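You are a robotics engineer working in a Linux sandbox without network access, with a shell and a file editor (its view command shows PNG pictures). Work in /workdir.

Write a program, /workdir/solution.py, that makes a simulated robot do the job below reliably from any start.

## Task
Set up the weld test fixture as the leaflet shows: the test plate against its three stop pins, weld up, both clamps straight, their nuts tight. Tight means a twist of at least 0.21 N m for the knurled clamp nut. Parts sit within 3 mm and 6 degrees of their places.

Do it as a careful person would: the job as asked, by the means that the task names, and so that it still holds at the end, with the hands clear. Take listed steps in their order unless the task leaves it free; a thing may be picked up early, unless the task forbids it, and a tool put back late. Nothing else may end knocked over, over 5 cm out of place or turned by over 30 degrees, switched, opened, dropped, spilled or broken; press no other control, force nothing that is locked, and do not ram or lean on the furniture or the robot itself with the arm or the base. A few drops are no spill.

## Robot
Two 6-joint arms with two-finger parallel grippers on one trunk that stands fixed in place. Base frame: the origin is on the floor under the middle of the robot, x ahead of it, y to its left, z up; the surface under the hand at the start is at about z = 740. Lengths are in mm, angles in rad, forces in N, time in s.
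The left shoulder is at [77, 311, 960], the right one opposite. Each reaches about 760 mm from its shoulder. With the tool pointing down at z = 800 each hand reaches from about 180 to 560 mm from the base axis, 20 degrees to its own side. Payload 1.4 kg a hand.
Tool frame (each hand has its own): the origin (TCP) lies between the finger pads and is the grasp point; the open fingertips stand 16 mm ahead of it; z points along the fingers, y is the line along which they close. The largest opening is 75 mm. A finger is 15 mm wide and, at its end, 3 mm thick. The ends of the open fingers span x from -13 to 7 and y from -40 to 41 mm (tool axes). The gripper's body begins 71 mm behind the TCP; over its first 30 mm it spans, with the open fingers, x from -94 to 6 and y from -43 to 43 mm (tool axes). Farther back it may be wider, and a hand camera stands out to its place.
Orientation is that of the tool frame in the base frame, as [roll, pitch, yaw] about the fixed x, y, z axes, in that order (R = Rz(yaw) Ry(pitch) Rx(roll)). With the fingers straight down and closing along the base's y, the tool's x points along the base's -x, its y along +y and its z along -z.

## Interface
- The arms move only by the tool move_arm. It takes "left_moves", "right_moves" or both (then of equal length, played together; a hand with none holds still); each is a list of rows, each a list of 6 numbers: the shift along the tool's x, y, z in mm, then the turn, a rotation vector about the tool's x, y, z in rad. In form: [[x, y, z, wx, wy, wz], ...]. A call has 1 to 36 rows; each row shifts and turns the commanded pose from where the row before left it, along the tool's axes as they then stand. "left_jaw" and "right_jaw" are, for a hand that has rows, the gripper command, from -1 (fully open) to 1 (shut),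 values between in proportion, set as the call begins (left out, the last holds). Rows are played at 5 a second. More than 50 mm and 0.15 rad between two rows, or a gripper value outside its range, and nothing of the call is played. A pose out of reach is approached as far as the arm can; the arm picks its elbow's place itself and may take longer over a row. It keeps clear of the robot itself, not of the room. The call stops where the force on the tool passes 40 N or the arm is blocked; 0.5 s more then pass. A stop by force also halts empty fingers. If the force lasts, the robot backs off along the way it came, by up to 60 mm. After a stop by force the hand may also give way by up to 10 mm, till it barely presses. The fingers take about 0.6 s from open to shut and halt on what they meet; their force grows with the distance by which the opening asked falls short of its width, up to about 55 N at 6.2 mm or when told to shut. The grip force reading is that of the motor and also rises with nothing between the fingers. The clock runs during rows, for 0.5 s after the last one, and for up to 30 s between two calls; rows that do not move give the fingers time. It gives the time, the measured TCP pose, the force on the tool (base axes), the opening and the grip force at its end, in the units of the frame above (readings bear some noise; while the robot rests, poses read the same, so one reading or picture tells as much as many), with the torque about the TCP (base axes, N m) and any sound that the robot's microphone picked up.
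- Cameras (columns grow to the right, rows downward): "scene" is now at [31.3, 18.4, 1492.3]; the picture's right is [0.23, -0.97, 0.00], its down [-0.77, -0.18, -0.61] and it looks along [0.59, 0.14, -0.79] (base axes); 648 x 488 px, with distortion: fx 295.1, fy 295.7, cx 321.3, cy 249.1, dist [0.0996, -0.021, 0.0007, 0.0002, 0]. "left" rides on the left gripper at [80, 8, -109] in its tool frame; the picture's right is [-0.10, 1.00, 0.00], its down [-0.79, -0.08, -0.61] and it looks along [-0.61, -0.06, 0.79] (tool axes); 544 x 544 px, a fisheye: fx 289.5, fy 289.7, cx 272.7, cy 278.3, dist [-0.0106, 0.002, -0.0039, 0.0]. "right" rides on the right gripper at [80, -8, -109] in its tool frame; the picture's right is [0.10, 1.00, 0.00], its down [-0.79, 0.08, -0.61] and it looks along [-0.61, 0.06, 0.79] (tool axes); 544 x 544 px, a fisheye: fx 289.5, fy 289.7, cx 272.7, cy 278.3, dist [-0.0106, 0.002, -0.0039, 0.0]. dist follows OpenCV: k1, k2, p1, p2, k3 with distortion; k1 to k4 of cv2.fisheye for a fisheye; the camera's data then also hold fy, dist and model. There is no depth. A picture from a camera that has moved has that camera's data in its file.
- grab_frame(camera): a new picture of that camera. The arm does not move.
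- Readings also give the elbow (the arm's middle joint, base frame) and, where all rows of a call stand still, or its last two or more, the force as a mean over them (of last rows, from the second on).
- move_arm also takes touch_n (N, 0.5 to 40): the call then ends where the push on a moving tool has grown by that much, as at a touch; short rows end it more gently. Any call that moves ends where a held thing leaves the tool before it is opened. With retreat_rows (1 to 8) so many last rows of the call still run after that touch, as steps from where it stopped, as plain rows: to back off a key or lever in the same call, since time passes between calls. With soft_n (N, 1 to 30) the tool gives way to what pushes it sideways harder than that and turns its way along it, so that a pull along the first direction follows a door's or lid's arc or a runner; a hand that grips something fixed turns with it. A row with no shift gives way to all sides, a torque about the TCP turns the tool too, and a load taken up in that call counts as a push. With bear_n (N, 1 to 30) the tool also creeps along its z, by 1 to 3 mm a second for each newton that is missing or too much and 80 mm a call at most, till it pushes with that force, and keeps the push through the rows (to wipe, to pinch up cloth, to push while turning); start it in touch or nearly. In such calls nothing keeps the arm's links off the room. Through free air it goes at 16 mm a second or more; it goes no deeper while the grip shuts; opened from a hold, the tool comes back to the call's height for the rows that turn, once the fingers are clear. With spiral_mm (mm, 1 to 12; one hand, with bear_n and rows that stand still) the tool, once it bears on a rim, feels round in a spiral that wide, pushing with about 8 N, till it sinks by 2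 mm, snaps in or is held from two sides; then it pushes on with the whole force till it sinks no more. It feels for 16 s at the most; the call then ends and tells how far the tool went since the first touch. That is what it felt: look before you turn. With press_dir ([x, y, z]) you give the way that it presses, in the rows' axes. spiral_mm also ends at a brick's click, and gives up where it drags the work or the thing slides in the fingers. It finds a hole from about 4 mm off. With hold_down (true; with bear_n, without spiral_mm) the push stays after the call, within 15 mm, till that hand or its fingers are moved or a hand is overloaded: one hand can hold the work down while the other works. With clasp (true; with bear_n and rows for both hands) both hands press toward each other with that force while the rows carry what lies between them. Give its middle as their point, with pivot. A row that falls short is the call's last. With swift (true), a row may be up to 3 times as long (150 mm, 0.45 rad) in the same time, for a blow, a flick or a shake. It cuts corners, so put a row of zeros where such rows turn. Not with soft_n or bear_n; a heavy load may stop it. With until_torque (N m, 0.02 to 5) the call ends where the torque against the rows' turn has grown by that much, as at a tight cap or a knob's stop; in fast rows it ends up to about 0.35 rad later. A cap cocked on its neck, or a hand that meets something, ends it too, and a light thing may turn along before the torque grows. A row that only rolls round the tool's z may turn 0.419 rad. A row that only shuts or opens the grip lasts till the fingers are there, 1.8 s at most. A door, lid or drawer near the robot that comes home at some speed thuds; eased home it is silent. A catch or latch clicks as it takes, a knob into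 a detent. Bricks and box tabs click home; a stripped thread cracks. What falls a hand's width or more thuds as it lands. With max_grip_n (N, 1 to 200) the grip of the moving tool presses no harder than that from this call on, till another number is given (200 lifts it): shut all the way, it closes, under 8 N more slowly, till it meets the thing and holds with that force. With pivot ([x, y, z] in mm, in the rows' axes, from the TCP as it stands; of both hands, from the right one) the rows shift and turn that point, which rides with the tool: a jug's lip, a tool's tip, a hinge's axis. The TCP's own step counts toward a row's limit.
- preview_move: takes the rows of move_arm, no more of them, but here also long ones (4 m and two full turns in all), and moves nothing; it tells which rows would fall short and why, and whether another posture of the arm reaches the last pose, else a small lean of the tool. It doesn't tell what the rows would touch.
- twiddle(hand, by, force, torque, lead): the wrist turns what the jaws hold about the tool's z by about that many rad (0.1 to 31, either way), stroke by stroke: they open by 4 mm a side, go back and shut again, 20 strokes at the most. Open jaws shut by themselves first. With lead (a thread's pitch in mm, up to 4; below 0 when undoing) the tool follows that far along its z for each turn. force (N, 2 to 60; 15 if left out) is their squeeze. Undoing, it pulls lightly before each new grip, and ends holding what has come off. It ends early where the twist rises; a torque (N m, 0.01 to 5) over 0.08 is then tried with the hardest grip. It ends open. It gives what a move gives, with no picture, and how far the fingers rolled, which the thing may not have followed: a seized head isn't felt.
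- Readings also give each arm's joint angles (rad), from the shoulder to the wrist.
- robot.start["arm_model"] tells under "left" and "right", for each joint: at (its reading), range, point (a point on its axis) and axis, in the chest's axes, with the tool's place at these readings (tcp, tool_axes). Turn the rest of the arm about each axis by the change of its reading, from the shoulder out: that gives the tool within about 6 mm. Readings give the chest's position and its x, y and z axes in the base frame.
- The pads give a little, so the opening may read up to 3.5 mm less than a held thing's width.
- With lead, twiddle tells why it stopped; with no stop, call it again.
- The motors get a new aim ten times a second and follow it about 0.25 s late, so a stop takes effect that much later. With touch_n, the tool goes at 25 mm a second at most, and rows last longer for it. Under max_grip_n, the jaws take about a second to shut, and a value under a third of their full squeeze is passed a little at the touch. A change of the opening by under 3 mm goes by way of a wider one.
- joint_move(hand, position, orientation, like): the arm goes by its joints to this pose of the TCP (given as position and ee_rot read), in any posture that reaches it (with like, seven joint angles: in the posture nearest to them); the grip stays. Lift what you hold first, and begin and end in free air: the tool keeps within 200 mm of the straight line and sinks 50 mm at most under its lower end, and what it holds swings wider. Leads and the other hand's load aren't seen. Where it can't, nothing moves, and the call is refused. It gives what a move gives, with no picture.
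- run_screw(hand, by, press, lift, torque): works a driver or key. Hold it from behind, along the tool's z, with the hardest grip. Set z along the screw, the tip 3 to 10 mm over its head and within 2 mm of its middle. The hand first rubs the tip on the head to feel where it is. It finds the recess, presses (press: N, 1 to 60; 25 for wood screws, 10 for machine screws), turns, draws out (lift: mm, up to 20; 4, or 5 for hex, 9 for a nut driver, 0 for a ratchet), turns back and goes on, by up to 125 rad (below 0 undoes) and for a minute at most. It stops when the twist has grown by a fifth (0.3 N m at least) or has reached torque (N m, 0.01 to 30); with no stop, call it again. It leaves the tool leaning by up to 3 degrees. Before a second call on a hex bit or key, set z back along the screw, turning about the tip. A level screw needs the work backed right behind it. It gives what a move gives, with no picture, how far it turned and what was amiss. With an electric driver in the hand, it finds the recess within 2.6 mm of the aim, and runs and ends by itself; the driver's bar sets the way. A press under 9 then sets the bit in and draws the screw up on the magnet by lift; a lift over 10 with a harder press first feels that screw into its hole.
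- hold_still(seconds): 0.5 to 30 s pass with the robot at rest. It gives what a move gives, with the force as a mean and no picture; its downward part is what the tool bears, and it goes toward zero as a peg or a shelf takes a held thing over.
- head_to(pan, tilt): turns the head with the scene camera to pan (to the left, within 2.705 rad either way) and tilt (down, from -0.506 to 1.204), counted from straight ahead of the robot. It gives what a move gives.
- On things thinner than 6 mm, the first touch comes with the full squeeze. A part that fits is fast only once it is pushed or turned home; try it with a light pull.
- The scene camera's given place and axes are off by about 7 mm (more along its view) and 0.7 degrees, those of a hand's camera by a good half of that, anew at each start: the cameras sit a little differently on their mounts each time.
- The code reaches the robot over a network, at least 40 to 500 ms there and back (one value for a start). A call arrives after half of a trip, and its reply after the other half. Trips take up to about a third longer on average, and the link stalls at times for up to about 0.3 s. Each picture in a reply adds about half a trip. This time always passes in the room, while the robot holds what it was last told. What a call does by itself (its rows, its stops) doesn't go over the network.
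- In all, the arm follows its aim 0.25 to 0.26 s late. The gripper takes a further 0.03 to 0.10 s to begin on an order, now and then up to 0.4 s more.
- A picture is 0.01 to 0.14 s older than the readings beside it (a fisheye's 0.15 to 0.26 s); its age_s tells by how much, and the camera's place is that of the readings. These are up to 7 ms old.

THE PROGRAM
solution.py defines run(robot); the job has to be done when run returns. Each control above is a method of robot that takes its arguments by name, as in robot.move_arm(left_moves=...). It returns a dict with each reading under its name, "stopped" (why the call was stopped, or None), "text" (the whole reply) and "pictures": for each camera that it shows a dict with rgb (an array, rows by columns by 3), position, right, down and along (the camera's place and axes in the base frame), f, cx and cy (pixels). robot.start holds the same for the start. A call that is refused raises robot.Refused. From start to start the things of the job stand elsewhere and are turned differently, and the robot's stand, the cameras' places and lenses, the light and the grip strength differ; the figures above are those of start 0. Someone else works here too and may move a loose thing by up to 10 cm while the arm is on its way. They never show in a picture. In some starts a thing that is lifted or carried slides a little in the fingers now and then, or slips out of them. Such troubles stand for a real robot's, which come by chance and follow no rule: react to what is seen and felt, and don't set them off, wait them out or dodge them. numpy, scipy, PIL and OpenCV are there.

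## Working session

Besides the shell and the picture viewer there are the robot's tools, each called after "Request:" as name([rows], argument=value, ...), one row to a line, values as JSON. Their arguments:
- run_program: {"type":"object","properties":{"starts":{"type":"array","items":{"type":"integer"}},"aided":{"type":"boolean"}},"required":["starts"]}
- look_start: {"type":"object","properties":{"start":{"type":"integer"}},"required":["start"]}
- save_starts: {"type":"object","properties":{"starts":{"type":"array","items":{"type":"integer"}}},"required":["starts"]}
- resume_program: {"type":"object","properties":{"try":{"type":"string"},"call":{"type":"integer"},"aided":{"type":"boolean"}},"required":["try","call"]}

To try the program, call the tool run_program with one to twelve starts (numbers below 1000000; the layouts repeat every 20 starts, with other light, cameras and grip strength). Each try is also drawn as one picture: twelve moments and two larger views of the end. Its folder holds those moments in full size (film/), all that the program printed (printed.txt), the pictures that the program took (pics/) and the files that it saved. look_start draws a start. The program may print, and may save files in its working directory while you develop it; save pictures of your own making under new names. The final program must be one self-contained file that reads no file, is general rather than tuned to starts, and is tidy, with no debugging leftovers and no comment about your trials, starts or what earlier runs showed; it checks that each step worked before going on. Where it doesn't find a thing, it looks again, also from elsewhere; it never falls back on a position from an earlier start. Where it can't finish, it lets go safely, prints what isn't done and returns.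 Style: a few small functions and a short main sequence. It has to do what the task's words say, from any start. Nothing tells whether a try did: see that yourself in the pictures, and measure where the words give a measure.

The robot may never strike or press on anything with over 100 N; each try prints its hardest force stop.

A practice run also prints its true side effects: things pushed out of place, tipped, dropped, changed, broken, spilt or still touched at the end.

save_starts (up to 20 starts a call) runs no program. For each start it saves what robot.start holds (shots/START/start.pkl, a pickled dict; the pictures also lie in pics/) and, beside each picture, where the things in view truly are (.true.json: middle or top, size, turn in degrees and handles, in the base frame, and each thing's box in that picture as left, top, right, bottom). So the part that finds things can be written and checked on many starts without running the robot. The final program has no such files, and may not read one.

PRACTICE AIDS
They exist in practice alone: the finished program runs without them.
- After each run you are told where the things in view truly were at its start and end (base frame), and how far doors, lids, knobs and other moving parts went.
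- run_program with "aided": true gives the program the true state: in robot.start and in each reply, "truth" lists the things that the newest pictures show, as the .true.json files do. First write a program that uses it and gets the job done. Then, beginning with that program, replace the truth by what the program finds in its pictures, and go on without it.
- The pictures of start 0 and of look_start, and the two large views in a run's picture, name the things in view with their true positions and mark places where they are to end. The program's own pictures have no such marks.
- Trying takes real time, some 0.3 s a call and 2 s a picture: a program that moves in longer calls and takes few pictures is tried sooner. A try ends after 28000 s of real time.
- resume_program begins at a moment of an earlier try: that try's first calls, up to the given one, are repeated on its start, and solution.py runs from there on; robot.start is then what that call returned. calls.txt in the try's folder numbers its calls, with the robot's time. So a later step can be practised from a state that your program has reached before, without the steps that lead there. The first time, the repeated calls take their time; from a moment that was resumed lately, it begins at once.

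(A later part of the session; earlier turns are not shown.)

Request:
run_program(starts=[194,197,166,168,169,171,175,176,178,180,181,182])

```text
start 194: the program ran to its end; ended at 2691 s after 1198 calls; force stops 0; side effects: none; picture: runs/044_start194/film.png
truly, at the start (base frame, mm): rest button middle [404.0, 318.0, 763.0], turned -101.0 degrees; rest button middle [396.0, 276.0, 763.0], turned -101.0 degrees; rest button middle [387.0, 235.0, 763.0], turned -101.0 degrees; stop pin middle [379.0, 194.0, 767.0], turned -101.0 degrees; stop pin middle [453.0, 308.0, 767.0], turned -101.0 degrees; stop pin middle [445.0, 267.0, 767.0], turned -101.0 degrees; heel post middle [436.0, 225.0, 769.0], turned -101.0 degrees; heel post middle [428.0, 184.0, 769.0], turned -101.0 degrees; welded test plate middle [645.0, 221.0, 747.0], turned -63.0 degrees; strap clamp middle [477.0, -175.0, 746.0], turned -113.0 degrees; thick washer middle [575.0, -354.0, 744.0], turned -61.0 degrees; strap clamp middle [554.0, -235.0, 746.0], turned -85.0 degrees; thick washer middle [519.0, -343.0, 744.0], turned -97.0 degrees; spark shield middle [642.0, -272.0, 785.0], turned -84.0 degrees; knurled clamp nut middle [420.0, -269.0, 750.0], turned -10.0 degrees; knurled clamp nut middle [449.0, -359.0, 750.0], turned 22.0 degrees
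truly, at the end (base frame, mm): rest button middle [557.0, 40.0, 763.0], turned -108.0 degrees; rest button middle [557.0, -40.0, 763.0], turned -125.0 degrees; stop pin middle [547.0, 63.0, 767.0], turned -102.0 degrees; stop pin middle [599.0, -26.0, 768.0], turned -121.0 degrees; heel post middle [566.0, 106.0, 769.0], turned -145.0 degrees; heel post middle [566.0, -106.0, 769.0], turned -102.0 degrees; welded test plate middle [567.0, 0.0, 783.0], turned -91.0 degrees; strap clamp middle [566.0, -79.0, 794.0], turned -86.0 degrees; thick washer middle [566.0, -78.0, 804.0], turned -33.0 degrees; strap clamp middle [567.0, 80.0, 794.0], turned 88.0 degrees; thick washer middle [567.0, 78.0, 804.0], turned -53.0 degrees; spark shield middle [636.0, 0.0, 799.0], turned 90.0 degrees; knurled clamp nut middle [566.0, 78.0, 818.0], turned -34.0 degrees; knurled clamp nut middle [566.0, -78.0, 818.0], turned 6.0 degrees; pin rack middle [416.0, 251.0, 751.0], turned -101.0 degrees
The fixture is set up.

start 197: the program ran to its end; ended at 2033 s after 899 calls; force stops 0; side effects: none; picture: runs/044_start197/film.png
truly, at the start (base frame, mm): rest button middle [479.0, 296.0, 763.0], turned -116.0 degrees; rest button middle [461.0, 258.0, 763.0], turned -116.0 degrees; rest button middle [442.0, 220.0, 763.0], turned -116.0 degrees; stop pin middle [424.0, 182.0, 767.0], turned -116.0 degrees; stop pin middle [524.0, 274.0, 767.0], turned -116.0 degrees; stop pin middle [506.0, 236.0, 767.0], turned -116.0 degrees; heel post middle [487.0, 198.0, 769.0], turned -116.0 degrees; heel post middle [469.0, 161.0, 769.0], turned -116.0 degrees; welded test plate middle [635.0, 260.0, 747.0], turned -74.0 degrees; strap clamp middle [387.0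, -153.0, 746.0], turned -80.0 degrees; thick washer middle [566.0, -342.0, 744.0], turned -57.0 degrees; strap clamp middle [468.0, -134.0, 746.0], turned -65.0 degrees; thick washer middle [678.0, -176.0, 744.0], turned -114.0 degrees; spark shield middle [669.0, -298.0, 785.0], turned -101.0 degrees; knurled clamp nut middle [408.0, -350.0, 750.0], turned -32.0 degrees; knurled clamp nut middle [506.0, -373.0, 750.0], turned 21.0 degrees
truly, at the end (base frame, mm): rest button middle [557.0, 40.0, 763.0], turned -108.0 degrees; rest button middle [557.0, -40.0, 763.0], turned -132.0 degrees; stop pin middle [547.0, 63.0, 767.0], turned -115.0 degrees; stop pin middle [599.0, 26.0, 768.0], turned -163.0 degrees; stop pin middle [598.0, -26.0, 767.0], turned -133.0 degrees; heel post middle [566.0, 106.0, 769.0], turned -156.0 degrees; heel post middle [565.0, -106.0, 769.0], turned -120.0 degrees; welded test plate middle [567.0, 0.0, 783.0], turned -91.0 degrees; strap clamp middle [566.0, -79.0, 794.0], turned -91.0 degrees; thick washer middle [566.0, 78.0, 804.0], turned -18.0 degrees; strap clamp middle [567.0, 80.0, 794.0], turned 88.0 degrees; thick washer middle [565.0, -77.0, 804.0], turned -79.0 degrees; spark shield middle [637.0, -1.0, 799.0], turned -90.0 degrees; knurled clamp nut middle [566.0, -78.0, 818.0], turned -47.0 degrees; knurled clamp nut middle [566.0, 78.0, 818.0], turned 12.0 degrees; pin rack middle [474.0, 228.0, 751.0], turned -116.0 degrees
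Trying again: the nut is not where it was.
The fixture is set up.

start 166: the program ran to its end; ended at 2204 s after 966 calls; force stops 0; side effects: none; picture: runs/044_start166/film.png
truly, at the start (base frame, mm): rest button middle [435.0, 316.0, 763.0], turned -56.0 degrees; rest button middle [459.0, 281.0, 763.0], turned -56.0 degrees; rest button middle [482.0, 246.0, 763.0], turned -56.0 degrees; stop pin middle [506.0, 211.0, 767.0], turned -56.0 degrees; stop pin middle [477.0, 344.0, 767.0], turned -56.0 degrees; stop pin middle [500.0, 309.0, 767.0], turned -56.0 degrees; heel post middle [524.0, 274.0, 769.0], turned -56.0 degrees; heel post middle [547.0, 239.0, 769.0], turned -56.0 degrees; welded test plate middle [652.0, 212.0, 747.0], turned -103.0 degrees; strap clamp middle [370.0, -103.0, 746.0], turned -75.0 degrees; thick washer middle [386.0, -213.0, 744.0], turned -63.0 degrees; strap clamp middle [455.0, -145.0, 746.0], turned -93.0 degrees; thick washer middle [471.0, -258.0, 744.0], turned -66.0 degrees; spark shield middle [651.0, -303.0, 785.0], turned -90.0 degrees; knurled clamp nut middle [628.0, -424.0, 750.0], turned 1.0 degrees; knurled clamp nut middle [524.0, -238.0, 750.0], turned 25.0 degrees
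truly, at the end (base frame, mm): rest button middle [557.0, -40.0, 763.0], turned -102.0 degrees; rest button middle [557.0, 40.0, 763.0], turned -52.0 degrees; stop pin middle [598.0, -26.0, 767.0], turned -76.0 degrees; stop pin middle [599.0, 26.0, 768.0], turned -107.0 degrees; stop pin middle [547.0, 63.0, 767.0], turned -68.0 degrees; heel post middle [566.0, -106.0, 769.0], turned -36.0 degrees; heel post middle [566.0, 106.0, 769.0], turned -102.0 degrees; welded test plate middle [567.0, -1.0, 783.0], turned 88.0 degrees; strap clamp middle [567.0, 79.0, 794.0], turned 92.0 degrees; thick washer middle [567.0, 78.0, 804.0], turned -34.0 degrees; strap clamp middle [566.0, -79.0, 794.0], turned -88.0 degrees; thick washer middle [566.0, -77.0, 804.0], turned -43.0 degrees; spark shield middle [637.0, -1.0, 799.0], turned -90.0 degrees; knurled clamp nut middle [566.0, -78.0, 818.0], turned -40.0 degrees; knurled clamp nut middle [566.0, 78.0, 818.0], turned -2.0 degrees; pin rack middle [491.0, 278.0, 751.0], turned -56.0 degrees
Trying again: the nut is not where it was.
The fixture is set up.

start 168: the program ran to its end; ended at 2127 s after 945 calls; force stops 0; side effects: none; picture: runs/044_start168/film.png
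truly, at the start (base frame, mm): rest button middle [413.0, 320.0, 763.0], turned -101.0 degrees; rest button middle [405.0, 279.0, 763.0], turned -101.0 degrees; rest button middle [397.0, 238.0, 763.0], turned -101.0 degrees; stop pin middle [388.0, 197.0, 767.0], turned -101.0 degrees; stop pin middle [462.0, 310.0, 767.0], turned -101.0 degrees; stop pin middle [454.0, 269.0, 767.0], turned -101.0 degrees; heel post middle [446.0, 228.0, 769.0], turned -101.0 degrees; heel post middle [437.0, 187.0, 769.0], turned -101.0 degrees; welded test plate middle [592.0, 307.0, 747.0], turned -86.0 degrees; strap clamp middle [448.0, -117.0, 746.0], turned -101.0 degrees; thick washer middle [362.0, -183.0, 744.0], turned -51.0 degrees; strap clamp middle [552.0, -217.0, 746.0], turned -96.0 degrees; thick washer middle [583.0, -303.0, 744.0], turned -121.0 degrees; spark shield middle [656.0, -250.0, 785.0], turned -79.0 degrees; knurled clamp nut middle [440.0, -386.0, 750.0], turned 26.0 degrees; knurled clamp nut middle [554.0, -356.0, 750.0], turned -4.0 degrees
truly, at the end (base frame, mm): rest button middle [557.0, 40.0, 763.0], turned -114.0 degrees; rest button middle [557.0, -40.0, 763.0], turned -132.0 degrees; stop pin middle [547.0, 63.0, 767.0], turned -103.0 degrees; stop pin middle [599.0, 26.0, 768.0], turned -89.0 degrees; stop pin middle [599.0, -26.0, 767.0], turned -126.0 degrees; heel post middle [566.0, 106.0, 769.0], turned -144.0 degrees; heel post middle [566.0, -106.0, 769.0], turned -108.0 degrees; welded test plate middle [567.0, 0.0, 783.0], turned -92.0 degrees; strap clamp middle [566.0, 80.0, 794.0], turned 90.0 degrees; thick washer middle [567.0, 78.0, 804.0], turned -15.0 degrees; strap clamp middle [565.0, -79.0, 794.0], turned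 -91.0 degrees; thick washer middle [566.0, -77.0, 804.0], turned -105.0 degrees; spark shield middle [637.0, 0.0, 799.0], turned 90.0 degrees; knurled clamp nut middle [566.0, -78.0, 818.0], turned 3.0 degrees; knurled clamp nut middle [566.0, 78.0, 818.0], turned -19.0 degrees; pin rack middle [425.0, 253.0, 751.0], turned -101.0 degrees
The fixture is set up.

start 169: the program ran to its end; ended at 2480 s after 1013 calls; force stops 0; side effects: none; picture: runs/044_start169/film.png
truly, at the start (base frame, mm): rest button middle [488.0, 262.0, 763.0], turned -109.0 degrees; rest button middle [475.0, 222.0, 763.0], turned -109.0 degrees; rest button middle [461.0, 183.0, 763.0], turned -109.0 degrees; stop pin middle [447.0, 143.0, 767.0], turned -109.0 degrees; stop pin middle [536.0, 246.0, 767.0], turned -109.0 degrees; stop pin middle [522.0, 206.0, 767.0], turned -109.0 degrees; heel post middle [508.0, 166.0, 769.0], turned -109.0 degrees; heel post middle [494.0, 127.0, 769.0], turned -109.0 degrees; welded test plate middle [649.0, 284.0, 747.0], turned -74.0 degrees; strap clamp middle [441.0, -153.0, 746.0], turned -95.0 degrees; thick washer middle [621.0, -205.0, 744.0], turned -109.0 degrees; strap clamp middle [490.0, -216.0, 746.0], turned -83.0 degrees; thick washer middle [621.0, -282.0, 744.0], turned -113.0 degrees; spark shield middle [737.0, -300.0, 785.0], turned -84.0 degrees; knurled clamp nut middle [479.0, -321.0, 750.0], turned -18.0 degrees; knurled clamp nut middle [555.0, -353.0, 750.0], turned -1.0 degrees
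truly, at the end (base frame, mm): rest button middle [607.0, 40.0, 763.0], turned -86.0 degrees; stop pin middle [597.0, 63.0, 767.0], turned -84.0 degrees; stop pin middle [649.0, -26.0, 767.0], turned -132.0 degrees; heel post middle [617.0, 106.0, 769.0], turned -144.0 degrees; heel post middle [616.0, -106.0, 769.0], turned -102.0 degrees; welded test plate middle [617.0, -1.0, 783.0], turned -91.0 degrees; strap clamp middle [617.0, 80.0, 794.0], turned 90.0 degrees; thick washer middle [615.0, -78.0, 804.0], turned -101.0 degrees; strap clamp middle [617.0, -79.0, 794.0], turned -88.0 degrees; thick washer middle [616.0, 79.0, 804.0], turned -66.0 degrees; spark shield middle [687.0, -1.0, 799.0], turned 90.0 degrees; knurled clamp nut middle [616.0, -78.0, 818.0], turned -36.0 degrees; knurled clamp nut middle [616.0, 78.0, 818.0], turned -15.0 degrees
The fixture is set up.

start 171: the program ran to its end; ended at 2226 s after 942 calls; force stops 0; side effects: none; picture: runs/044_start171/film.png
truly, at the start (base frame, mm): rest button middle [391.0, 328.0, 763.0], turned -54.0 degrees; rest button middle [415.0, 294.0, 763.0], turned -54.0 degrees; rest button middle [440.0, 260.0, 763.0], turned -54.0 degrees; stop pin middle [464.0, 226.0, 767.0], turned -54.0 degrees; stop pin middle [431.0, 358.0, 767.0], turned -54.0 degrees; stop pin middle [456.0, 323.0, 767.0], turned -54.0 degrees; heel post middle [480.0, 289.0, 769.0], turned -54.0 degrees; heel post middle [505.0, 255.0, 769.0], turned -54.0 degrees; welded test plate middle [597.0, 265.0, 747.0], turned -104.0 degrees; strap clamp middle [381.0, -175.0, 746.0], turned -60.0 degrees; thick washer middle [494.0, -332.0, 744.0], turned -60.0 degrees; strap clamp middle [461.0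, -163.0, 746.0], turned -73.0 degrees; thick washer middle [577.0, -310.0, 744.0], turned -90.0 degrees; spark shield middle [656.0, -260.0, 785.0], turned -68.0 degrees; knurled clamp nut middle [439.0, -309.0, 750.0], turned 17.0 degrees; knurled clamp nut middle [545.0, -371.0, 750.0], turned 16.0 degrees
truly, at the end (base frame, mm): rest button middle [557.0, -40.0, 763.0], turned -102.0 degrees; rest button middle [557.0, 40.0, 763.0], turned -51.0 degrees; stop pin middle [599.0, -26.0, 767.0], turned -77.0 degrees; stop pin middle [599.0, 26.0, 768.0], turned -51.0 degrees; stop pin middle [547.0, 62.0, 768.0], turned -66.0 degrees; heel post middle [566.0, -106.0, 769.0], turned -47.0 degrees; heel post middle [566.0, 106.0, 769.0], turned -102.0 degrees; welded test plate middle [567.0, 0.0, 783.0], turned 89.0 degrees; strap clamp middle [567.0, -79.0, 794.0], turned -92.0 degrees; thick washer middle [566.0, 79.0, 804.0], turned -19.0 degrees; strap clamp middle [567.0, 80.0, 794.0], turned 90.0 degrees; thick washer middle [566.0, -77.0, 804.0], turned -67.0 degrees; spark shield middle [636.0, -1.0, 799.0], turned 90.0 degrees; knurled clamp nut middle [566.0, 78.0, 818.0], turned -6.0 degrees; knurled clamp nut middle [566.0, -78.0, 818.0], turned 7.0 degrees; pin rack middle [448.0, 292.0, 751.0], turned -54.0 degrees
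The fixture is set up.

start 175: the program ran to its end; ended at 2493 s after 1111 calls; force stops 0; side effects: none; picture: runs/044_start175/film.png
truly, at the start (base frame, mm): rest button middle [402.0, 319.0, 763.0], turned -75.0 degrees; rest button middle [412.0, 278.0, 763.0], turned -75.0 degrees; rest button middle [423.0, 237.0, 763.0], turned -75.0 degrees; stop pin middle [434.0, 197.0, 767.0], turned -75.0 degrees; stop pin middle [450.0, 331.0, 767.0], turned -75.0 degrees; stop pin middle [461.0, 291.0, 767.0], turned -75.0 degrees; heel post middle [471.0, 250.0, 769.0], turned -75.0 degrees; heel post middle [482.0, 209.0, 769.0], turned -75.0 degrees; welded test plate middle [640.0, 220.0, 747.0], turned -88.0 degrees; strap clamp middle [445.0, -108.0, 746.0], turned -108.0 degrees; thick washer middle [389.0, -210.0, 744.0], turned -113.0 degrees; strap clamp middle [450.0, -211.0, 746.0], turned -89.0 degrees; thick washer middle [540.0, -263.0, 744.0], turned -118.0 degrees; spark shield middle [689.0, -261.0, 785.0], turned -86.0 degrees; knurled clamp nut middle [432.0, -331.0, 750.0], turned 8.0 degrees; knurled clamp nut middle [580.0, -406.0, 750.0], turned -4.0 degrees
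truly, at the end (base frame, mm): stop pin middle [599.0, -26.0, 767.0], turned -96.0 degrees; stop pin middle [599.0, 26.0, 768.0], turned -122.0 degrees; stop pin middle [547.0, 63.0, 767.0], turned -72.0 degrees; heel post middle [566.0, -106.0, 769.0], turned -42.0 degrees; heel post middle [566.0, 106.0, 769.0], turned -120.0 degrees; welded test plate middle [567.0, 0.0, 783.0], turned -92.0 degrees; strap clamp middle [566.0, 80.0, 794.0], turned 89.0 degrees; thick washer middle [567.0, 78.0, 804.0], turned -49.0 degrees; strap clamp middle [566.0, -79.0, 794.0], turned -93.0 degrees; thick washer middle [566.0, -77.0, 804.0], turned -103.0 degrees; spark shield middle [636.0, -1.0, 799.0], turned -90.0 degrees; knurled clamp nut middle [566.0, 78.0, 818.0], turned -6.0 degrees; knurled clamp nut middle [566.0, -78.0, 818.0], turned -22.0 degrees; pin rack middle [442.0, 264.0, 751.0], turned -75.0 degrees
Trying again: the washer is not where it was.
The fixture is set up.

start 176: the program ran to its end; ended at 2182 s after 897 calls; force stops 0; side effects: none; picture: runs/044_start176/film.png
truly, at the start (base frame, mm): rest button middle [417.0, 303.0, 763.0], turned -76.0 degrees; rest button middle [427.0, 262.0, 763.0], turned -76.0 degrees; rest button middle [437.0, 221.0, 763.0], turned -76.0 degrees; stop pin middle [447.0, 181.0, 767.0], turned -76.0 degrees; stop pin middle [466.0, 315.0, 767.0], turned -76.0 degrees; stop pin middle [476.0, 274.0, 767.0], turned -76.0 degrees; heel post middle [486.0, 233.0, 769.0], turned -76.0 degrees; heel post middle [496.0, 193.0, 769.0], turned -76.0 degrees; welded test plate middle [678.0, 255.0, 747.0], turned -90.0 degrees; strap clamp middle [432.0, -203.0, 746.0], turned -44.0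 degrees; thick washer middle [463.0, -307.0, 744.0], turned -91.0 degrees; strap clamp middle [547.0, -230.0, 746.0], turned -70.0 degrees; thick washer middle [566.0, -304.0, 744.0], turned -66.0 degrees; spark shield middle [666.0, -302.0, 785.0], turned -71.0 degrees; knurled clamp nut middle [466.0, -401.0, 750.0], turned -22.0 degrees; knurled clamp nut middle [580.0, -355.0, 750.0], turned 24.0 degrees
truly, at the end (base frame, mm): rest button middle [557.0, -40.0, 763.0], turned -120.0 degrees; rest button middle [557.0, 40.0, 763.0], turned -101.0 degrees; stop pin middle [599.0, -26.0, 767.0], turned -96.0 degrees; stop pin middle [547.0, 63.0, 767.0], turned -84.0 degrees; heel post middle [566.0, -106.0, 769.0], turned -54.0 degrees; heel post middle [566.0, 106.0, 769.0], turned -119.0 degrees; welded test plate middle [567.0, 0.0, 783.0], turned -92.0 degrees; strap clamp middle [567.0, 80.0, 794.0], turned 89.0 degrees; thick washer middle [567.0, 78.0, 804.0], turned -50.0 degrees; strap clamp middle [565.0, -80.0, 794.0], turned -91.0 degrees; thick washer middle [566.0, -78.0, 804.0], turned -23.0 degrees; spark shield middle [637.0, -1.0, 799.0], turned 90.0 degrees; knurled clamp nut middle [566.0, 78.0, 818.0], turned -28.0 degrees; knurled clamp nut middle [566.0, -78.0, 818.0], turned -1.0 degrees; pin rack middle [456.0, 248.0, 751.0], turned -76.0 degrees
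The fixture is set up.

start 178: the program ran to its end; ended at 2197 s after 973 calls; force stops 0; side effects: none; picture: runs/044_start178/film.png
truly, at the start (base frame, mm): rest button middle [372.0, 297.0, 763.0], turned -68.0 degrees; rest button middle [387.0, 258.0, 763.0], turned -68.0 degrees; rest button middle [403.0, 219.0, 763.0], turned -68.0 degrees; stop pin middle [419.0, 180.0, 767.0], turned -68.0 degrees; stop pin middle [418.0, 316.0, 767.0], turned -68.0 degrees; stop pin middle [434.0, 277.0, 767.0], turned -68.0 degrees; heel post middle [450.0, 238.0, 769.0], turned -68.0 degrees; heel post middle [465.0, 199.0, 769.0], turned -68.0 degrees; welded test plate middle [583.0, 313.0, 747.0], turned -60.0 degrees; strap clamp middle [449.0, -194.0, 746.0], turned -72.0 degrees; thick washer middle [503.0, -335.0, 744.0], turned -127.0 degrees; strap clamp middle [540.0, -220.0, 746.0], turned -76.0 degrees; thick washer middle [549.0, -317.0, 744.0], turned -97.0 degrees; spark shield middle [620.0, -247.0, 785.0], turned -93.0 degrees; knurled clamp nut middle [438.0, -410.0, 750.0], turned 38.0 degrees; knurled clamp nut middle [687.0, -245.0, 750.0], turned -35.0 degrees
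truly, at the end (base frame, mm): rest button middle [557.0, -40.0, 763.0], turned -108.0 degrees; stop pin middle [547.0, 63.0, 767.0], turned -48.0 degrees; heel post middle [566.0, -106.0, 769.0], turned -48.0 degrees; heel post middle [566.0, 106.0, 769.0], turned -102.0 degrees; welded test plate middle [567.0, -1.0, 783.0], turned -92.0 degrees; strap clamp middle [566.0, -79.0, 794.0], turned -92.0 degrees; thick washer middle [566.0, -78.0, 804.0], turned -104.0 degrees; strap clamp middle [567.0, 80.0, 794.0], turned 91.0 degrees; thick washer middle [567.0, 78.0, 804.0], turned -62.0 degrees; spark shield middle [637.0, 0.0, 799.0], turned -90.0 degrees; knurled clamp nut middle [566.0, 78.0, 818.0], turned 49.0 degrees; knurled clamp nut middle [566.0, -78.0, 818.0], turned -73.0 degrees; pin rack middle [419.0, 248.0, 751.0], turned -68.0 degrees
Trying again: the shield is not where it was.
The fixture is set up.

start 180: the program ran to its end; ended at 2314 s after 980 calls; force stops 0; side effects: none; picture: runs/044_start180/film.png
truly, at the start (base frame, mm): rest button middle [488.0, 308.0, 763.0], turned -116.0 degrees; rest button middle [469.0, 270.0, 763.0], turned -116.0 degrees; rest button middle [451.0, 232.0, 763.0], turned -116.0 degrees; stop pin middle [432.0, 194.0, 767.0], turned -116.0 degrees; stop pin middle [533.0, 286.0, 767.0], turned -116.0 degrees; stop pin middle [514.0, 248.0, 767.0], turned -116.0 degrees; heel post middle [496.0, 210.0, 769.0], turned -116.0 degrees; heel post middle [477.0, 173.0, 769.0], turned -116.0 degrees; welded test plate middle [721.0, 295.0, 747.0], turned -53.0 degrees; strap clamp middle [493.0, -179.0, 746.0], turned -79.0 degrees; thick washer middle [429.0, -148.0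, 744.0], turned -66.0 degrees; strap clamp middle [623.0, -184.0, 746.0], turned -88.0 degrees; thick washer middle [527.0, -283.0, 744.0], turned -57.0 degrees; spark shield middle [699.0, -240.0, 785.0], turned -106.0 degrees; knurled clamp nut middle [443.0, -269.0, 750.0], turned -21.0 degrees; knurled clamp nut middle [597.0, -296.0, 750.0], turned 3.0 degrees
truly, at the end (base frame, mm): rest button middle [607.0, 90.0, 763.0], turned -112.0 degrees; rest button middle [607.0, 10.0, 763.0], turned -132.0 degrees; stop pin middle [597.0, 112.0, 767.0], turned -120.0 degrees; stop pin middle [649.0, 76.0, 768.0], turned -102.0 degrees; stop pin middle [649.0, 24.0, 767.0], turned -127.0 degrees; heel post middle [616.0, 156.0, 769.0], turned -151.0 degrees; heel post middle [616.0, -56.0, 769.0], turned -114.0 degrees; welded test plate middle [617.0, 50.0, 783.0], turned -91.0 degrees; strap clamp middle [616.0, -29.0, 794.0], turned -89.0 degrees; thick washer middle [617.0, 128.0, 804.0], turned -32.0 degrees; strap clamp middle [617.0, 130.0, 794.0], turned 89.0 degrees; thick washer middle [616.0, -27.0, 804.0], turned -33.0 degrees; spark shield middle [687.0, 49.0, 799.0], turned -90.0 degrees; knurled clamp nut middle [616.0, 128.0, 818.0], turned -33.0 degrees; knurled clamp nut middle [616.0, -28.0, 818.0], turned -23.0 degrees; pin rack middle [483.0, 240.0, 751.0], turned -116.0 degrees
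Trying again: the clamp is not where it was.
The fixture is set up.

start 181: the program ran to its end; ended at 2280 s after 957 calls; force stops 0; side effects: none; picture: runs/044_start181/film.png
truly, at the start (base frame, mm): rest button middle [396.0, 329.0, 763.0], turned -109.0 degrees; rest button middle [382.0, 289.0, 763.0], turned -109.0 degrees; rest button middle [369.0, 249.0, 763.0], turned -109.0 degrees; stop pin middle [355.0, 209.0, 767.0], turned -109.0 degrees; stop pin middle [443.0, 312.0, 767.0], turned -109.0 degrees; stop pin middle [429.0, 273.0, 767.0], turned -109.0 degrees; heel post middle [416.0, 233.0, 769.0], turned -109.0 degrees; heel post middle [402.0, 193.0, 769.0], turned -109.0 degrees; welded test plate middle [619.0, 363.0, 747.0], turned -80.0 degrees; strap clamp middle [388.0, -34.0, 746.0], turned -79.0 degrees; thick washer middle [436.0, -214.0, 744.0], turned -98.0 degrees; strap clamp middle [456.0, -11.0, 746.0], turned -104.0 degrees; thick washer middle [587.0, -95.0, 744.0], turned -119.0 degrees; spark shield middle [644.0, -200.0, 785.0], turned -87.0 degrees; knurled clamp nut middle [397.0, -267.0, 750.0], turned -21.0 degrees; knurled clamp nut middle [492.0, -289.0, 750.0], turned 28.0 degrees
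truly, at the end (base frame, mm): rest button middle [557.0, 60.0, 763.0], turned -132.0 degrees; stop pin middle [547.0, 163.0, 768.0], turned -154.0 degrees; stop pin middle [600.0, 126.0, 768.0], turned -140.0 degrees; stop pin middle [599.0, 74.0, 767.0], turned -126.0 degrees; heel post middle [566.0, 206.0, 769.0], turned -174.0 degrees; heel post middle [566.0, -6.0, 769.0], turned -103.0 degrees; welded test plate middle [568.0, 100.0, 783.0], turned -92.0 degrees; strap clamp middle [567.0, 21.0, 794.0], turned -91.0 degrees; thick washer middle [566.0, 178.0, 804.0], turned -59.0 degrees; strap clamp middle [566.0, 180.0, 794.0], turned 90.0 degrees; thick washer middle [565.0, 22.0, 804.0], turned -100.0 degrees; spark shield middle [637.0, 99.0, 799.0], turned -90.0 degrees; knurled clamp nut middle [566.0, 22.0, 818.0], turned -45.0 degrees; knurled clamp nut middle [566.0, 178.0, 818.0], turned 49.0 degrees; pin rack middle [399.0, 261.0, 751.0], turned -109.0 degrees
The fixture is set up.

start 182: the program ran to its end; ended at 2071 s after 979 calls; force stops 0; side effects: none; picture: runs/044_start182/film.png
truly, at the start (base frame, mm): rest button middle [395.0, 353.0, 763.0], turned -86.0 degrees; rest button middle [398.0, 311.0, 763.0], turned -86.0 degrees; rest button middle [400.0, 269.0, 763.0], turned -86.0 degrees; stop pin middle [403.0, 227.0, 767.0], turned -86.0 degrees; stop pin middle [445.0, 356.0, 767.0], turned -86.0 degrees; stop pin middle [447.0, 314.0, 767.0], turned -86.0 degrees; heel post middle [450.0, 272.0, 769.0], turned -86.0 degrees; heel post middle [453.0, 231.0, 769.0], turned -86.0 degrees; welded test plate middle [604.0, 208.0, 747.0], turned -86.0 degrees; strap clamp middle [382.0, -170.0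, 746.0], turned -58.0 degrees; thick washer middle [572.0, -204.0, 744.0], turned -69.0 degrees; strap clamp middle [486.0, -231.0, 746.0], turned -76.0 degrees; thick washer middle [491.0, -309.0, 744.0], turned -97.0 degrees; spark shield middle [659.0, -274.0, 785.0], turned -64.0 degrees; knurled clamp nut middle [425.0, -350.0, 750.0], turned -31.0 degrees; knurled clamp nut middle [562.0, -368.0, 750.0], turned -13.0 degrees
truly, at the end (base frame, mm): rest button middle [557.0, -40.0, 763.0], turned -151.0 degrees; rest button middle [557.0, 40.0, 763.0], turned -130.0 degrees; stop pin middle [599.0, -26.0, 767.0], turned -115.0 degrees; stop pin middle [599.0, 26.0, 768.0], turned -145.0 degrees; stop pin middle [547.0, 62.0, 767.0], turned -72.0 degrees; heel post middle [566.0, -106.0, 769.0], turned -133.0 degrees; heel post middle [566.0, 106.0, 769.0], turned -133.0 degrees; welded test plate middle [567.0, -1.0, 783.0], turned -92.0 degrees; strap clamp middle [566.0, -79.0, 794.0], turned -91.0 degrees; thick washer middle [566.0, -78.0, 804.0], turned -58.0 degrees; strap clamp middle [567.0, 79.0, 794.0], turned 90.0 degrees; thick washer middle [566.0, 78.0, 804.0], turned -48.0 degrees; spark shield middle [636.0, -1.0, 799.0], turned 90.0 degrees; knurled clamp nut middle [566.0, 78.0, 818.0], turned -28.0 degrees; knurled clamp nut middle [566.0, -78.0, 818.0], turned -39.0 degrees; pin rack middle [424.0, 292.0, 751.0], turned -86.0 degrees
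Trying again: the washer is not where it was.
The fixture is set up.
```

```bash
cd /workdir && cat tmp/ev.py && ls && wc -l solution.py
```

```text
import glob,os,cv2,numpy as np,sys
rows=[]
for st in sys.argv[1:]:
    d=f'runs/043_start{st}'; C=[l.split() for l in open(d+'/calls.txt')]
    P=sorted(glob.glob(d+'/pics/*.png'),key=lambda p:int(os.path.basename(p).split('_')[0]))[3:]
    G=[c for c in C if c[3]=='grab_frame']; assert len(G)==len(P),(len(G),len(P))
    last=0
    for i,(c,p) in enumerate(zip(G,P)):
        if 'scene' in p and int(c[0])>100:
            if int(c[0])-last>25:
                ims=[]
                for k in (i-3,i-2,i-1,i,i+1):
                    im=cv2.imread(P[k]); im=im[130:370,200:520] if 'scene' in P[k] else im[::-1,::-1][60:420,32:512]
                    im=cv2.resize(im,(280,210)); cv2.putText(im,f'{st} c{G[k][0]}',(3,16),0,.55,(0,255,255),2); ims.append(im)
                rows.append(np.hstack(ims))
            last=int(c[0])
cv2.imwrite('tmp/a.png',np.vstack(rows))
build.py
dev
lg
old
pics
runs
shots
solution.py
src
start0
tmp
2077 solution.py
```

```bash
cd /workdir && sed -i 's/043_/044_/' tmp/ev.py && python3 tmp/ev.py 197 166 175 178 180 182; for s in 197 166 175 178 180 182; do echo "== $s"; cat runs/044_start$s/printed.txt; ls runs/044_start$s; grep -n -i -E "thud|left the|leaves" runs/044_start$s/calls.txt | cut -c1-260; done
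```

```text
== 197
Trying again: the nut is not where it was.
The fixture is set up.
calls.txt
film
film.png
pics
printed.txt
solution.py
== 166
Trying again: the nut is not where it was.
The fixture is set up.
calls.txt
film
film.png
pics
printed.txt
solution.py
== 175
Trying again: the washer is not where it was.
The fixture is set up.
calls.txt
film
film.png
pics
printed.txt
solution.py
== 178
Trying again: the shield is not where it was.
The fixture is set up.
calls.txt
film
film.png
pics
printed.txt
solution.py
== 180
Trying again: the clamp is not where it was.
The fixture is set up.
calls.txt
film
film.png
pics
printed.txt
solution.py
== 182
Trying again: the washer is not where it was.
The fixture is set up.
calls.txt
film
film.png
pics
printed.txt
solution.py
```

View /workdir/tmp/a.png

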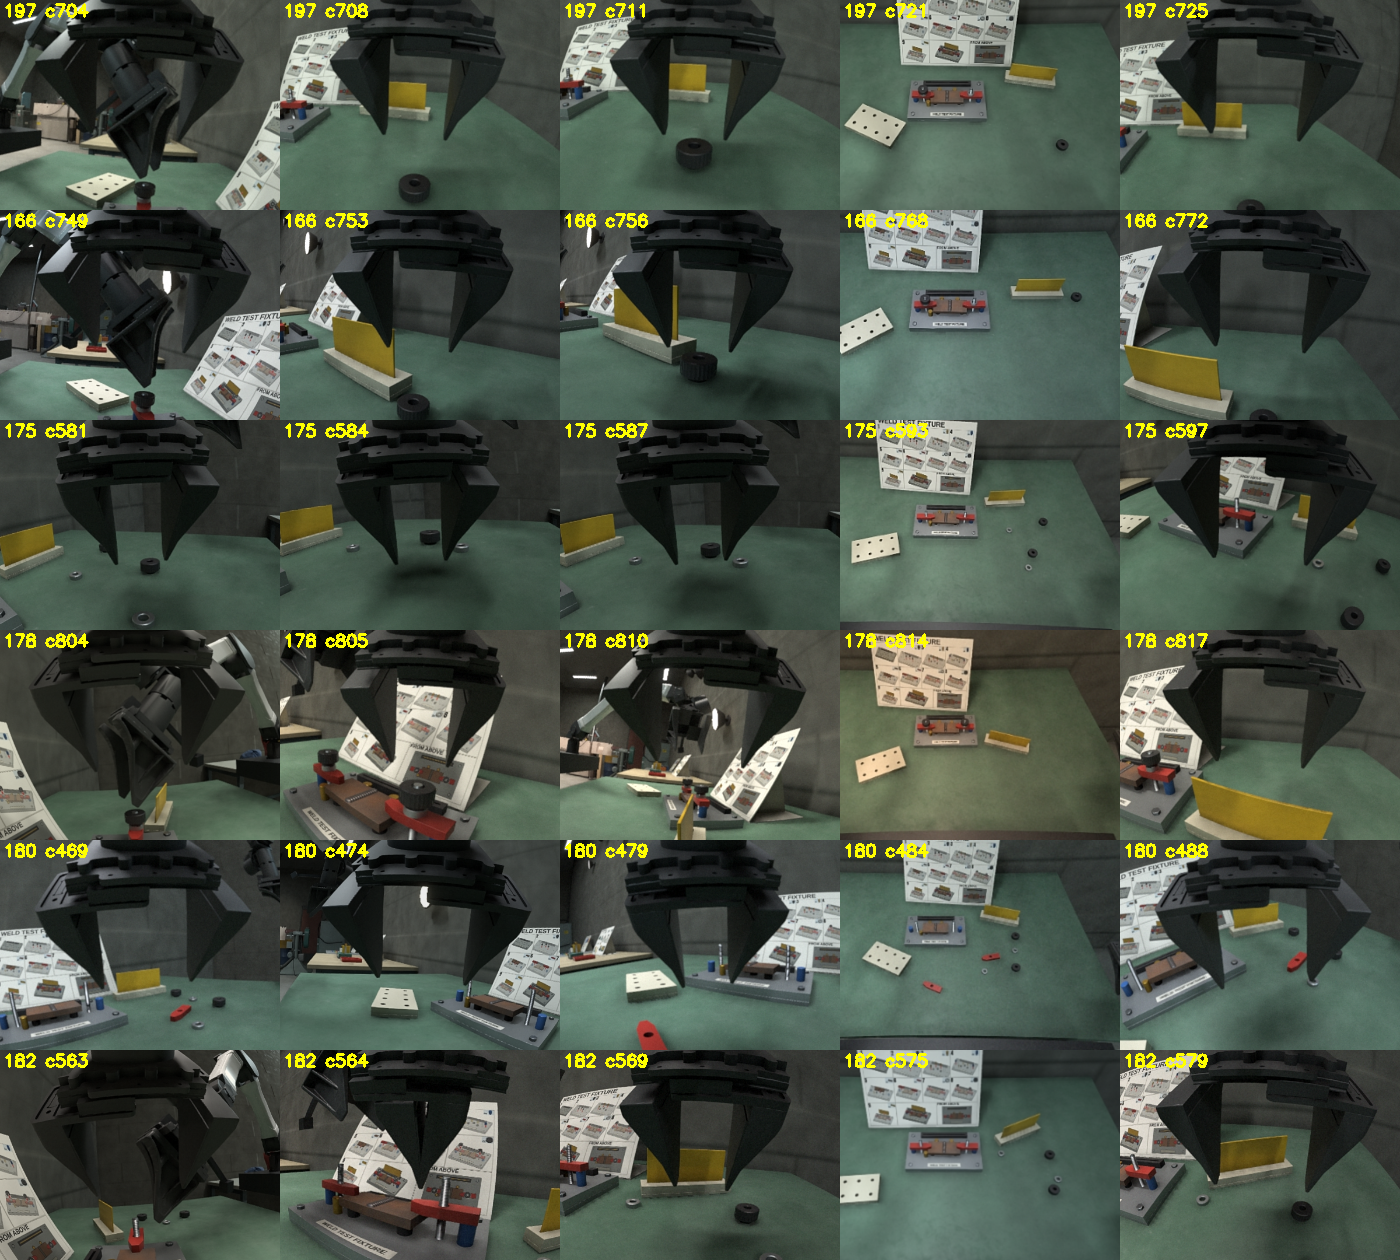

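```bash
cd /workdir && awk '$1>=710 && $1<=722' runs/044_start197/calls.txt | cut -c1-260; echo; awk '$1>=755 && $1<=769' runs/044_start166/calls.txt | cut -c1-260; echo; grep -n "not where it was" solution.py; cmp solution.py runs/044_start197/solution.py && echo same
```

```text
710 1508.4 s hold_still
711 1508.6 s grab_frame
712 1510.3 s move_arm
713 1511.3 s move_arm
714 1513.2 s move_arm
715 1514.9 s move_arm
716 1516.3 s move_arm
717 1518.0 s move_arm
718 1525.7 s move_arm
719 1529.3 s move_arm
720 1530.5 s head_to
721 1530.6 s grab_frame
722 1533.2 s move_arm

755 1636.6 s hold_still
756 1636.8 s grab_frame
757 1638.6 s move_arm
758 1639.5 s move_arm
759 1641.0 s move_arm
760 1642.7 s move_arm
761 1643.8 s move_arm
762 1645.2 s move_arm
763 1646.9 s move_arm
764 1654.8 s move_arm
765 1656.1 s move_arm
766 1662.7 s move_arm
767 1663.9 s head_to
768 1664.1 s grab_frame
769 1666.7 s move_arm

20:    """A part is not where it was thought to be."""
23:        super().__init__(f"the {part.kind} is not where it was")
same
```

```bash
cd /workdir && sed -n 15,28p solution.py; grep -n "raise Missing\|raise Lost\|raise Gone\|(part)$" solution.py | head -30; ls runs/044_start197/film runs/044_start166/film
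```

```text
class Trouble(Exception):
    """A step did not work."""


class Lost(Trouble):
    """A part is not where it was thought to be."""

    def __init__(self, part):
        super().__init__(f"the {part.kind} is not where it was")


# ---------------------------------------------------------------- rigid poses

def pose(R=np.eye(3), p=(0, 0, 0)):
659:            raise Lost(part)
1207:    tools, own = holds(part)
1267:    helper, points, things = worker.other, apply(part.T, part.outline()), cell.without(part)
1332:        raise Lost(part)
1337:        raise Lost(part)
1446:        raise Lost(part)
1557:        raise Lost(part)
1602:            raise Lost(part)
1966:    points, scene = patch_of(part.middle, .8 * part.solids[0].radius), cell.without(part)
1994:    cell.things = cell.without(part)
2004:    cell.things.append(part)
2039:            return cell.placed.append(part)
runs/044_start166/film:
00_0s.png
01_53s.png
02_110s.png
03_206s.png
04_336s.png
05_522s.png
06_755s.png
07_940s.png
08_1161s.png
09_1522s.png
10_1847s.png
11_2204s.png

runs/044_start197/film:
00_0s.png
01_52s.png
02_107s.png
03_179s.png
04_290s.png
05_448s.png
06_728s.png
07_899s.png
08_1110s.png
09_1379s.png
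10_1700s.png
11_2033s.png
```

```bash
cd /workdir && sed -n 645,665p solution.py; echo ...; sed -n 1300,1345p solution.py; echo ...; sed -n 1436,1450p solution.py; echo ...; sed -n 2025,2077p solution.py
```

```text
            options[self.side + "_jaw"] = float(np.clip(1 - opening / 37.5, -1, 1))
        for start in range(0, len(rows), 36):
            batch, before, self.settled = list(rounded(rows[start:start + 36])), self.reading, False
            path = list(itertools.accumulate(np.array(batch), nudged, initial=self.command))
            self.take(self.robot.move_arm(**{self.side + "_moves": batch}, **options))
            self.command = self.reading if self.stopped else path[-1]
            yaws = inverse(np.array([before, *([] if self.stopped else path[1:-1]), self.reading]), self.sign)[0][:, 0]
            self.calibration.moved(sum(norm(row[:3]) + 150 * norm(row[3:]) for row in batch), np.diff(yaws))
            self.estimate()
            if self.stopped:
                self.free_moves = 0
                break
        if self.held and self.opening < self.least_opening:
            part, self.held = self.held, None
            raise Lost(part)

    def move(self, *poses, step=30., turn=.13, wait=0, rest=0, free=True, **options):
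        """Goes straight through true tool poses. In free air the reading corrects the remembered command."""
        aims = [self.command] + self.calibration.commands_for(self.T, poses)
        rows = [row for a, b in itertools.pairwise(aims) for row in rows_between(a, b, step, turn, self.sign)]
        self.play([STILL] * wait + rows + [STILL] * rest, **options)
...

def measure(cell, arm, spread):
    """Fits the held part to pictures from both hands, which tells how it sits in the fingers."""
    views, part, pinch = [cell.look(arm.other), cell.look(arm)], arm.held, arm.T @ pose(p=PINCH)
    best, start = (.4, None), part.T
    for scale, slide, swing in [(spread, 0, 0), *itertools.product([3], (0, 5, 10), (0, -.2, .2)), (10, 0, 0)]:
        part.T = turned(raised(start, -slide), arm.T[:3, 1] * swing, pinch[:3, 3])
        fit = Fit(views, [part], cell.things, scale * np.array([1, .7, 1, .005, .02, .005]), frame=pinch)
        if fit.share > best[0]:
            best = fit.share + .1, part.T
        if best[0] > .75:
            break
    if best[1] is None:
        arm.estimate()
        raise Trouble(f"the {part.kind} has shifted in the fingers")
    arm.grip = inv(arm.T) @ best[1]
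    arm.estimate()


def grip(cell, arm, part, hold, opening, widths):
    """Comes down on a resting part, looking on the way, and shuts the jaws, which must halt within some widths."""
    def tool(height=0.):
        return raised((plumb(part.T) if part.holder or part.kind == "shield" else part.T) @ hold, height)

    def seen_from(height, spread):
        cell.travel(arm, tool(height), opening)
        views = [cell.look(arm)]
        held_fast = part.holder and refit(cell, views, together(cell, part), spread, 1.2)
        return refit(cell, views, [part], .8) if held_fast else refit(cell, views, [part], spread, 1.2)

    clear = apply(part.T, part.outline())[:, 2].max() - apply(tool(), PINCH)[2] + 9
    if not (seen_from(65, 7) and (seen_from(clear, 2.5) or seen_from(clear + 25, 2.5))):  # from low down, a glossy top mirrors
        raise Lost(part)
    arm.move(tool(clear), tool(4), step=8, rest=1)
    arm.reach(tool())
    arm.set_jaws(0)
    if not max(widths[0] - 4, .8) < arm.opening < widths[-1] + 3.5:
        raise Lost(part)
    arm.held, arm.grip, arm.least_opening = part, inv(arm.T) @ part.T, max(.7 * arm.opening - 2, .8)
    arm.grip[1, 3] -= apply(arm.grip, part.solids[0].middle)[1] * (part.kind in ROUND)
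    part.holder, part.last_rest = None, part.T


def lift(arm, height):
    part = arm.held
    arm.move(raised(arm.T, height), step=4, free=False)
...
    raise Trouble(f"the {part.kind} does not go in")


def inspect(cell, part, guesses, spread, rise=0., views=None):
    """Fits a resting part to pictures, by default from both hands, from whichever guess suits best."""
    views, results = views or [cell.look(arm) for arm in cell.arms], []
    for part.T in guesses:
        results.append((refit(cell, views, [part], spread, rise), part.T))
    share, part.T = max(results, key=lambda result: result[0])
    if not share:
        raise Lost(part)


NOSE = np.array([-3.6, 0., 15.4])  # the edge of the shut fingertips that leads when the tool leans forward

...
    if cell.right.held:
        return False
    find_moved(cell, *([] if part.holder else [part]))
    find_again(cell, part, seat)
    return is_at(seat, part)


def do_step(cell, kind, place, put, finish):
    part, seat = next(b for b in cell.without(*cell.placed) if b.kind == kind), cell.fixture.T @ place
    for attempt in range(ATTEMPTS):
        try:
            if not (attempt and recover(cell, part, seat)):
                put(cell, part, seat)
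            finish(cell, part, seat)
            return cell.placed.append(part)
        except (Trouble, cell.robot.Refused) as trouble:
            print(f"Trying again: {trouble}.")
    raise Trouble(f"the {kind} could not be set")


# ---------------------------------------------------------------- the job

ATTEMPTS = 7
STEPS = [*((kind, flat(*hole), set_round, check_round) for kind in PEGS for hole in HOLES[kind]),
         ("plate", flat(0, 0, 14, np.pi / 2), set_plate, seat_plate),
         *(("clamp", flat(0, side * STUD_Y, 26, -side * np.pi / 2), set_clamp, straighten) for side in (1, -1)),
         *(("washer", flat(0, side * STUD_Y, 38), set_round, check_round) for side in (1, -1)),
         *(("nut", flat(0, side * STUD_Y, 46), set_round, tighten) for side in (1, -1)),
         ("shield", flat(SLOT_X, 0, 0, np.pi / 2), set_shield, seat_shield)]


def assemble(cell):
    for step in STEPS:
        do_step(cell, *step)
    for stand, home in cell.displaced.items():
        turn_back(cell, stand, home)


def clear_hands(cell):
    for action in (free_hands, lambda c: c.park(c.right), lambda c: c.park(c.left)) * 2:
        with contextlib.suppress(Trouble, cell.robot.Refused):
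            action(cell)


def run(robot):
    cell = Cell(robot)
    try:
        survey(cell)
        assemble(cell)
        print("The fixture is set up.")
    except Exception as trouble:  # whatever it is, the hands must still let go safely
        print(f"Stopped: {trouble}. Not done:", ", ".join(step[0] for step in STEPS[len(cell.placed):]) or "tidying up")
    clear_hands(cell)
```

```bash
cd /workdir && sed -n 1343,1375p solution.py; grep -n -A22 "def free_hands" solution.py; grep -n -A16 "def reach" solution.py; grep -n -A8 "def set_jaws" solution.py; awk '$1>=722 && $1<=745' runs/044_start197/calls.txt; echo; awk '$1>=769 && $1<=792' runs/044_start166/calls.txt
```

```text
def lift(arm, height):
    part = arm.held
    arm.move(raised(arm.T, height), step=4, free=False)
    if arm.stopped:
        let_go(arm)
        raise Trouble(f"the {part.kind} is caught")


def let_go(arm, room=8.):
    arm.held = None
    arm.set_jaws(min(arm.opening + 1.5 + room, 75), max_grip_n=200)
    arm.move(raised(arm.T, 35), step=8, free=False)


def set_down(arm, goal):
    """Lowers the held part until it rests, and lets go of it."""
    part = arm.held
    arm.move(raised(goal, -2) @ inv(arm.grip), step=2.5, free=False)
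    let_go(arm)
    part.T = goal


def put_aside(cell, arm):
    """Lays what the hand holds on a free spot of the bench, tipped so that a flat part will fall flat."""
    part, things, axis = arm.held, cell.without(arm.held), arm.held.T[:3, 2]
    tip = unit(np.cross(axis, UP)) * min(np.arccos(.9999 * axis[2]), .9) * (part.kind not in ROUND)
    pitches = np.linspace(-1, 1, 5)
    rests = np.array([resting(part, rot(tip + pitch * arm.T[:3, 1]) @ part.T[:3, :3]) for pitch in pitches])
    goals = shifted(YAWS[:, None] @ rests, free_spot(things))
    cost = effort(cell, arm, goals @ inv(arm.grip), arm.opening + 10, things) + 2 * HARD * np.abs(pitches)
    goal = np.concatenate(goals)[cost.argmin()]
    cell.travel(arm, raised(goal, 15) @ inv(arm.grip))
    set_down(arm, goal)
2014:def free_hands(cell, keep=None):
2015-    for arm in cell.arms:
2016-        if arm.held and arm.held.kind != keep:
2017-            put_aside(cell, arm)
2018-        elif not arm.held and arm.T[2, 3] < BENCH_Z + 110:
2019-            let_go(arm)
2020-
2021-
2022-def recover(cell, part, seat):
2023-    """Gets the hands free and the places of things known again; tells whether the part is at its seat."""
2024-    free_hands(cell, keep="shield")
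2025-    if cell.right.held:
2026-        return False
2027-    find_moved(cell, *([] if part.holder else [part]))
2028-    find_again(cell, part, seat)
2029-    return is_at(seat, part)
2030-
2031-
2032-def do_step(cell, kind, place, put, finish):
2033-    part, seat = next(b for b in cell.without(*cell.placed) if b.kind == kind), cell.fixture.T @ place
2034-    for attempt in range(ATTEMPTS):
2035-        try:
2036-            if not (attempt and recover(cell, part, seat)):
681:    def reach(self, T, step=4.):
682-        """Moves, then aims beyond the pose by as much as the soft joints fall short of it; gives that aim."""
683-        aim, short = T, np.zeros(3)
684-        for _ in range(3):
685-            aim = shifted(aim, np.clip(.8 * short, (-12, -12, -1), 12))
686-            self.move(aim, step=step, free=False)
687-            short = (apply(T, PINCH) - apply(self.T, PINCH)) * (1, 1, .6)
688-            if norm(short) < 1.5 or self.stopped:
689-                break
690-        return aim
691-
692-    def set_jaws(self, opening, rows=3, **options):
693-        self.play([STILL] * rows, opening, **options)
694-
695-    def body(self, T=None):
696-        """The hand and forearm as solids, for hiding things in pictures and for keeping clear of them."""
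697-        T = self.T if T is None else T
--
1796:    def reached():
1797-        return (apply(part.T, SHIELD_ENDS[0]) - corners[0]) @ axes
1798-
1799-    def seen():
1800-        """How far the sheet is behind the slot at its right and its left end, and how far to the left of its place."""
1801-        measure(cell, arm, 1.)
1802-        slot = apply(inv(part.T), corners)
1803-        return *slot[:, 1], -slot[:, 0].mean()
1804-
1805-    go((0, 0), press=-np.inf)
1806-    seen()
1807-    for _ in range(5):  # down onto the rail behind the slot
1808-        go(.6 * (landing - reached()[:2]))
1809-    right, left, along = seen()
1810-    while right > 1.6 and aim[0] > -20:  # back until the corner is in the slot
1811-        go((-2.5, 0))
1812-        right, left, along = seen()
692:    def set_jaws(self, opening, rows=3, **options):
693-        self.play([STILL] * rows, opening, **options)
694-
695-    def body(self, T=None):
696-        """The hand and forearm as solids, for hiding things in pictures and for keeping clear of them."""
697-        T = self.T if T is None else T
698-        elbow, knuckle, wrist, motor = (apply(inv(T), p) for p in forward(inverse(T, self.sign)[0], self.sign)[1])
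699-        half = max(self.opening / 2 + 34, 45)
700-        lens, behind = apply(self.mount, [(0, 0, -.5), (0, 0, -22)])
722 1533.2 s move_arm
723 1536.3 s move_arm
724 1537.5 s hold_still
725 1537.7 s grab_frame
726 1540.7 s move_arm
727 1542.4 s move_arm
728 1543.6 s hold_still
729 1544.7 s hold_still
730 1544.9 s grab_frame
731 1546.7 s move_arm
732 1547.8 s hold_still
733 1548.0 s grab_frame
734 1549.7 s move_arm
735 1550.6 s move_arm
736 1552.0 s move_arm
737 1553.7 s move_arm
738 1559.3 s move_arm
739 1561.3 s move_arm
740 1568.5 s move_arm
741 1569.6 s hold_still
742 1569.8 s grab_frame
743 1570.2 s grab_frame
744 1571.8 s move_arm
745 1572.9 s hold_still

769 1666.7 s move_arm
770 1673.6 s move_arm
771 1674.8 s hold_still
772 1675.0 s grab_frame
773 1678.6 s move_arm
774 1680.5 s move_arm
775 1681.7 s hold_still
776 1681.9 s grab_frame
777 1683.9 s move_arm
778 1685.2 s hold_still
779 1685.3 s grab_frame
780 1687.2 s move_arm
781 1688.3 s move_arm
782 1690.2 s move_arm
783 1692.0 s move_arm
784 1699.0 s move_arm
785 1700.9 s move_arm
786 1708.3 s move_arm
787 1709.5 s hold_still
788 1709.7 s grab_frame
789 1710.1 s grab_frame
790 1711.9 s move_arm
791 1713.1 s hold_still
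792 1714.3 s hold_still
```

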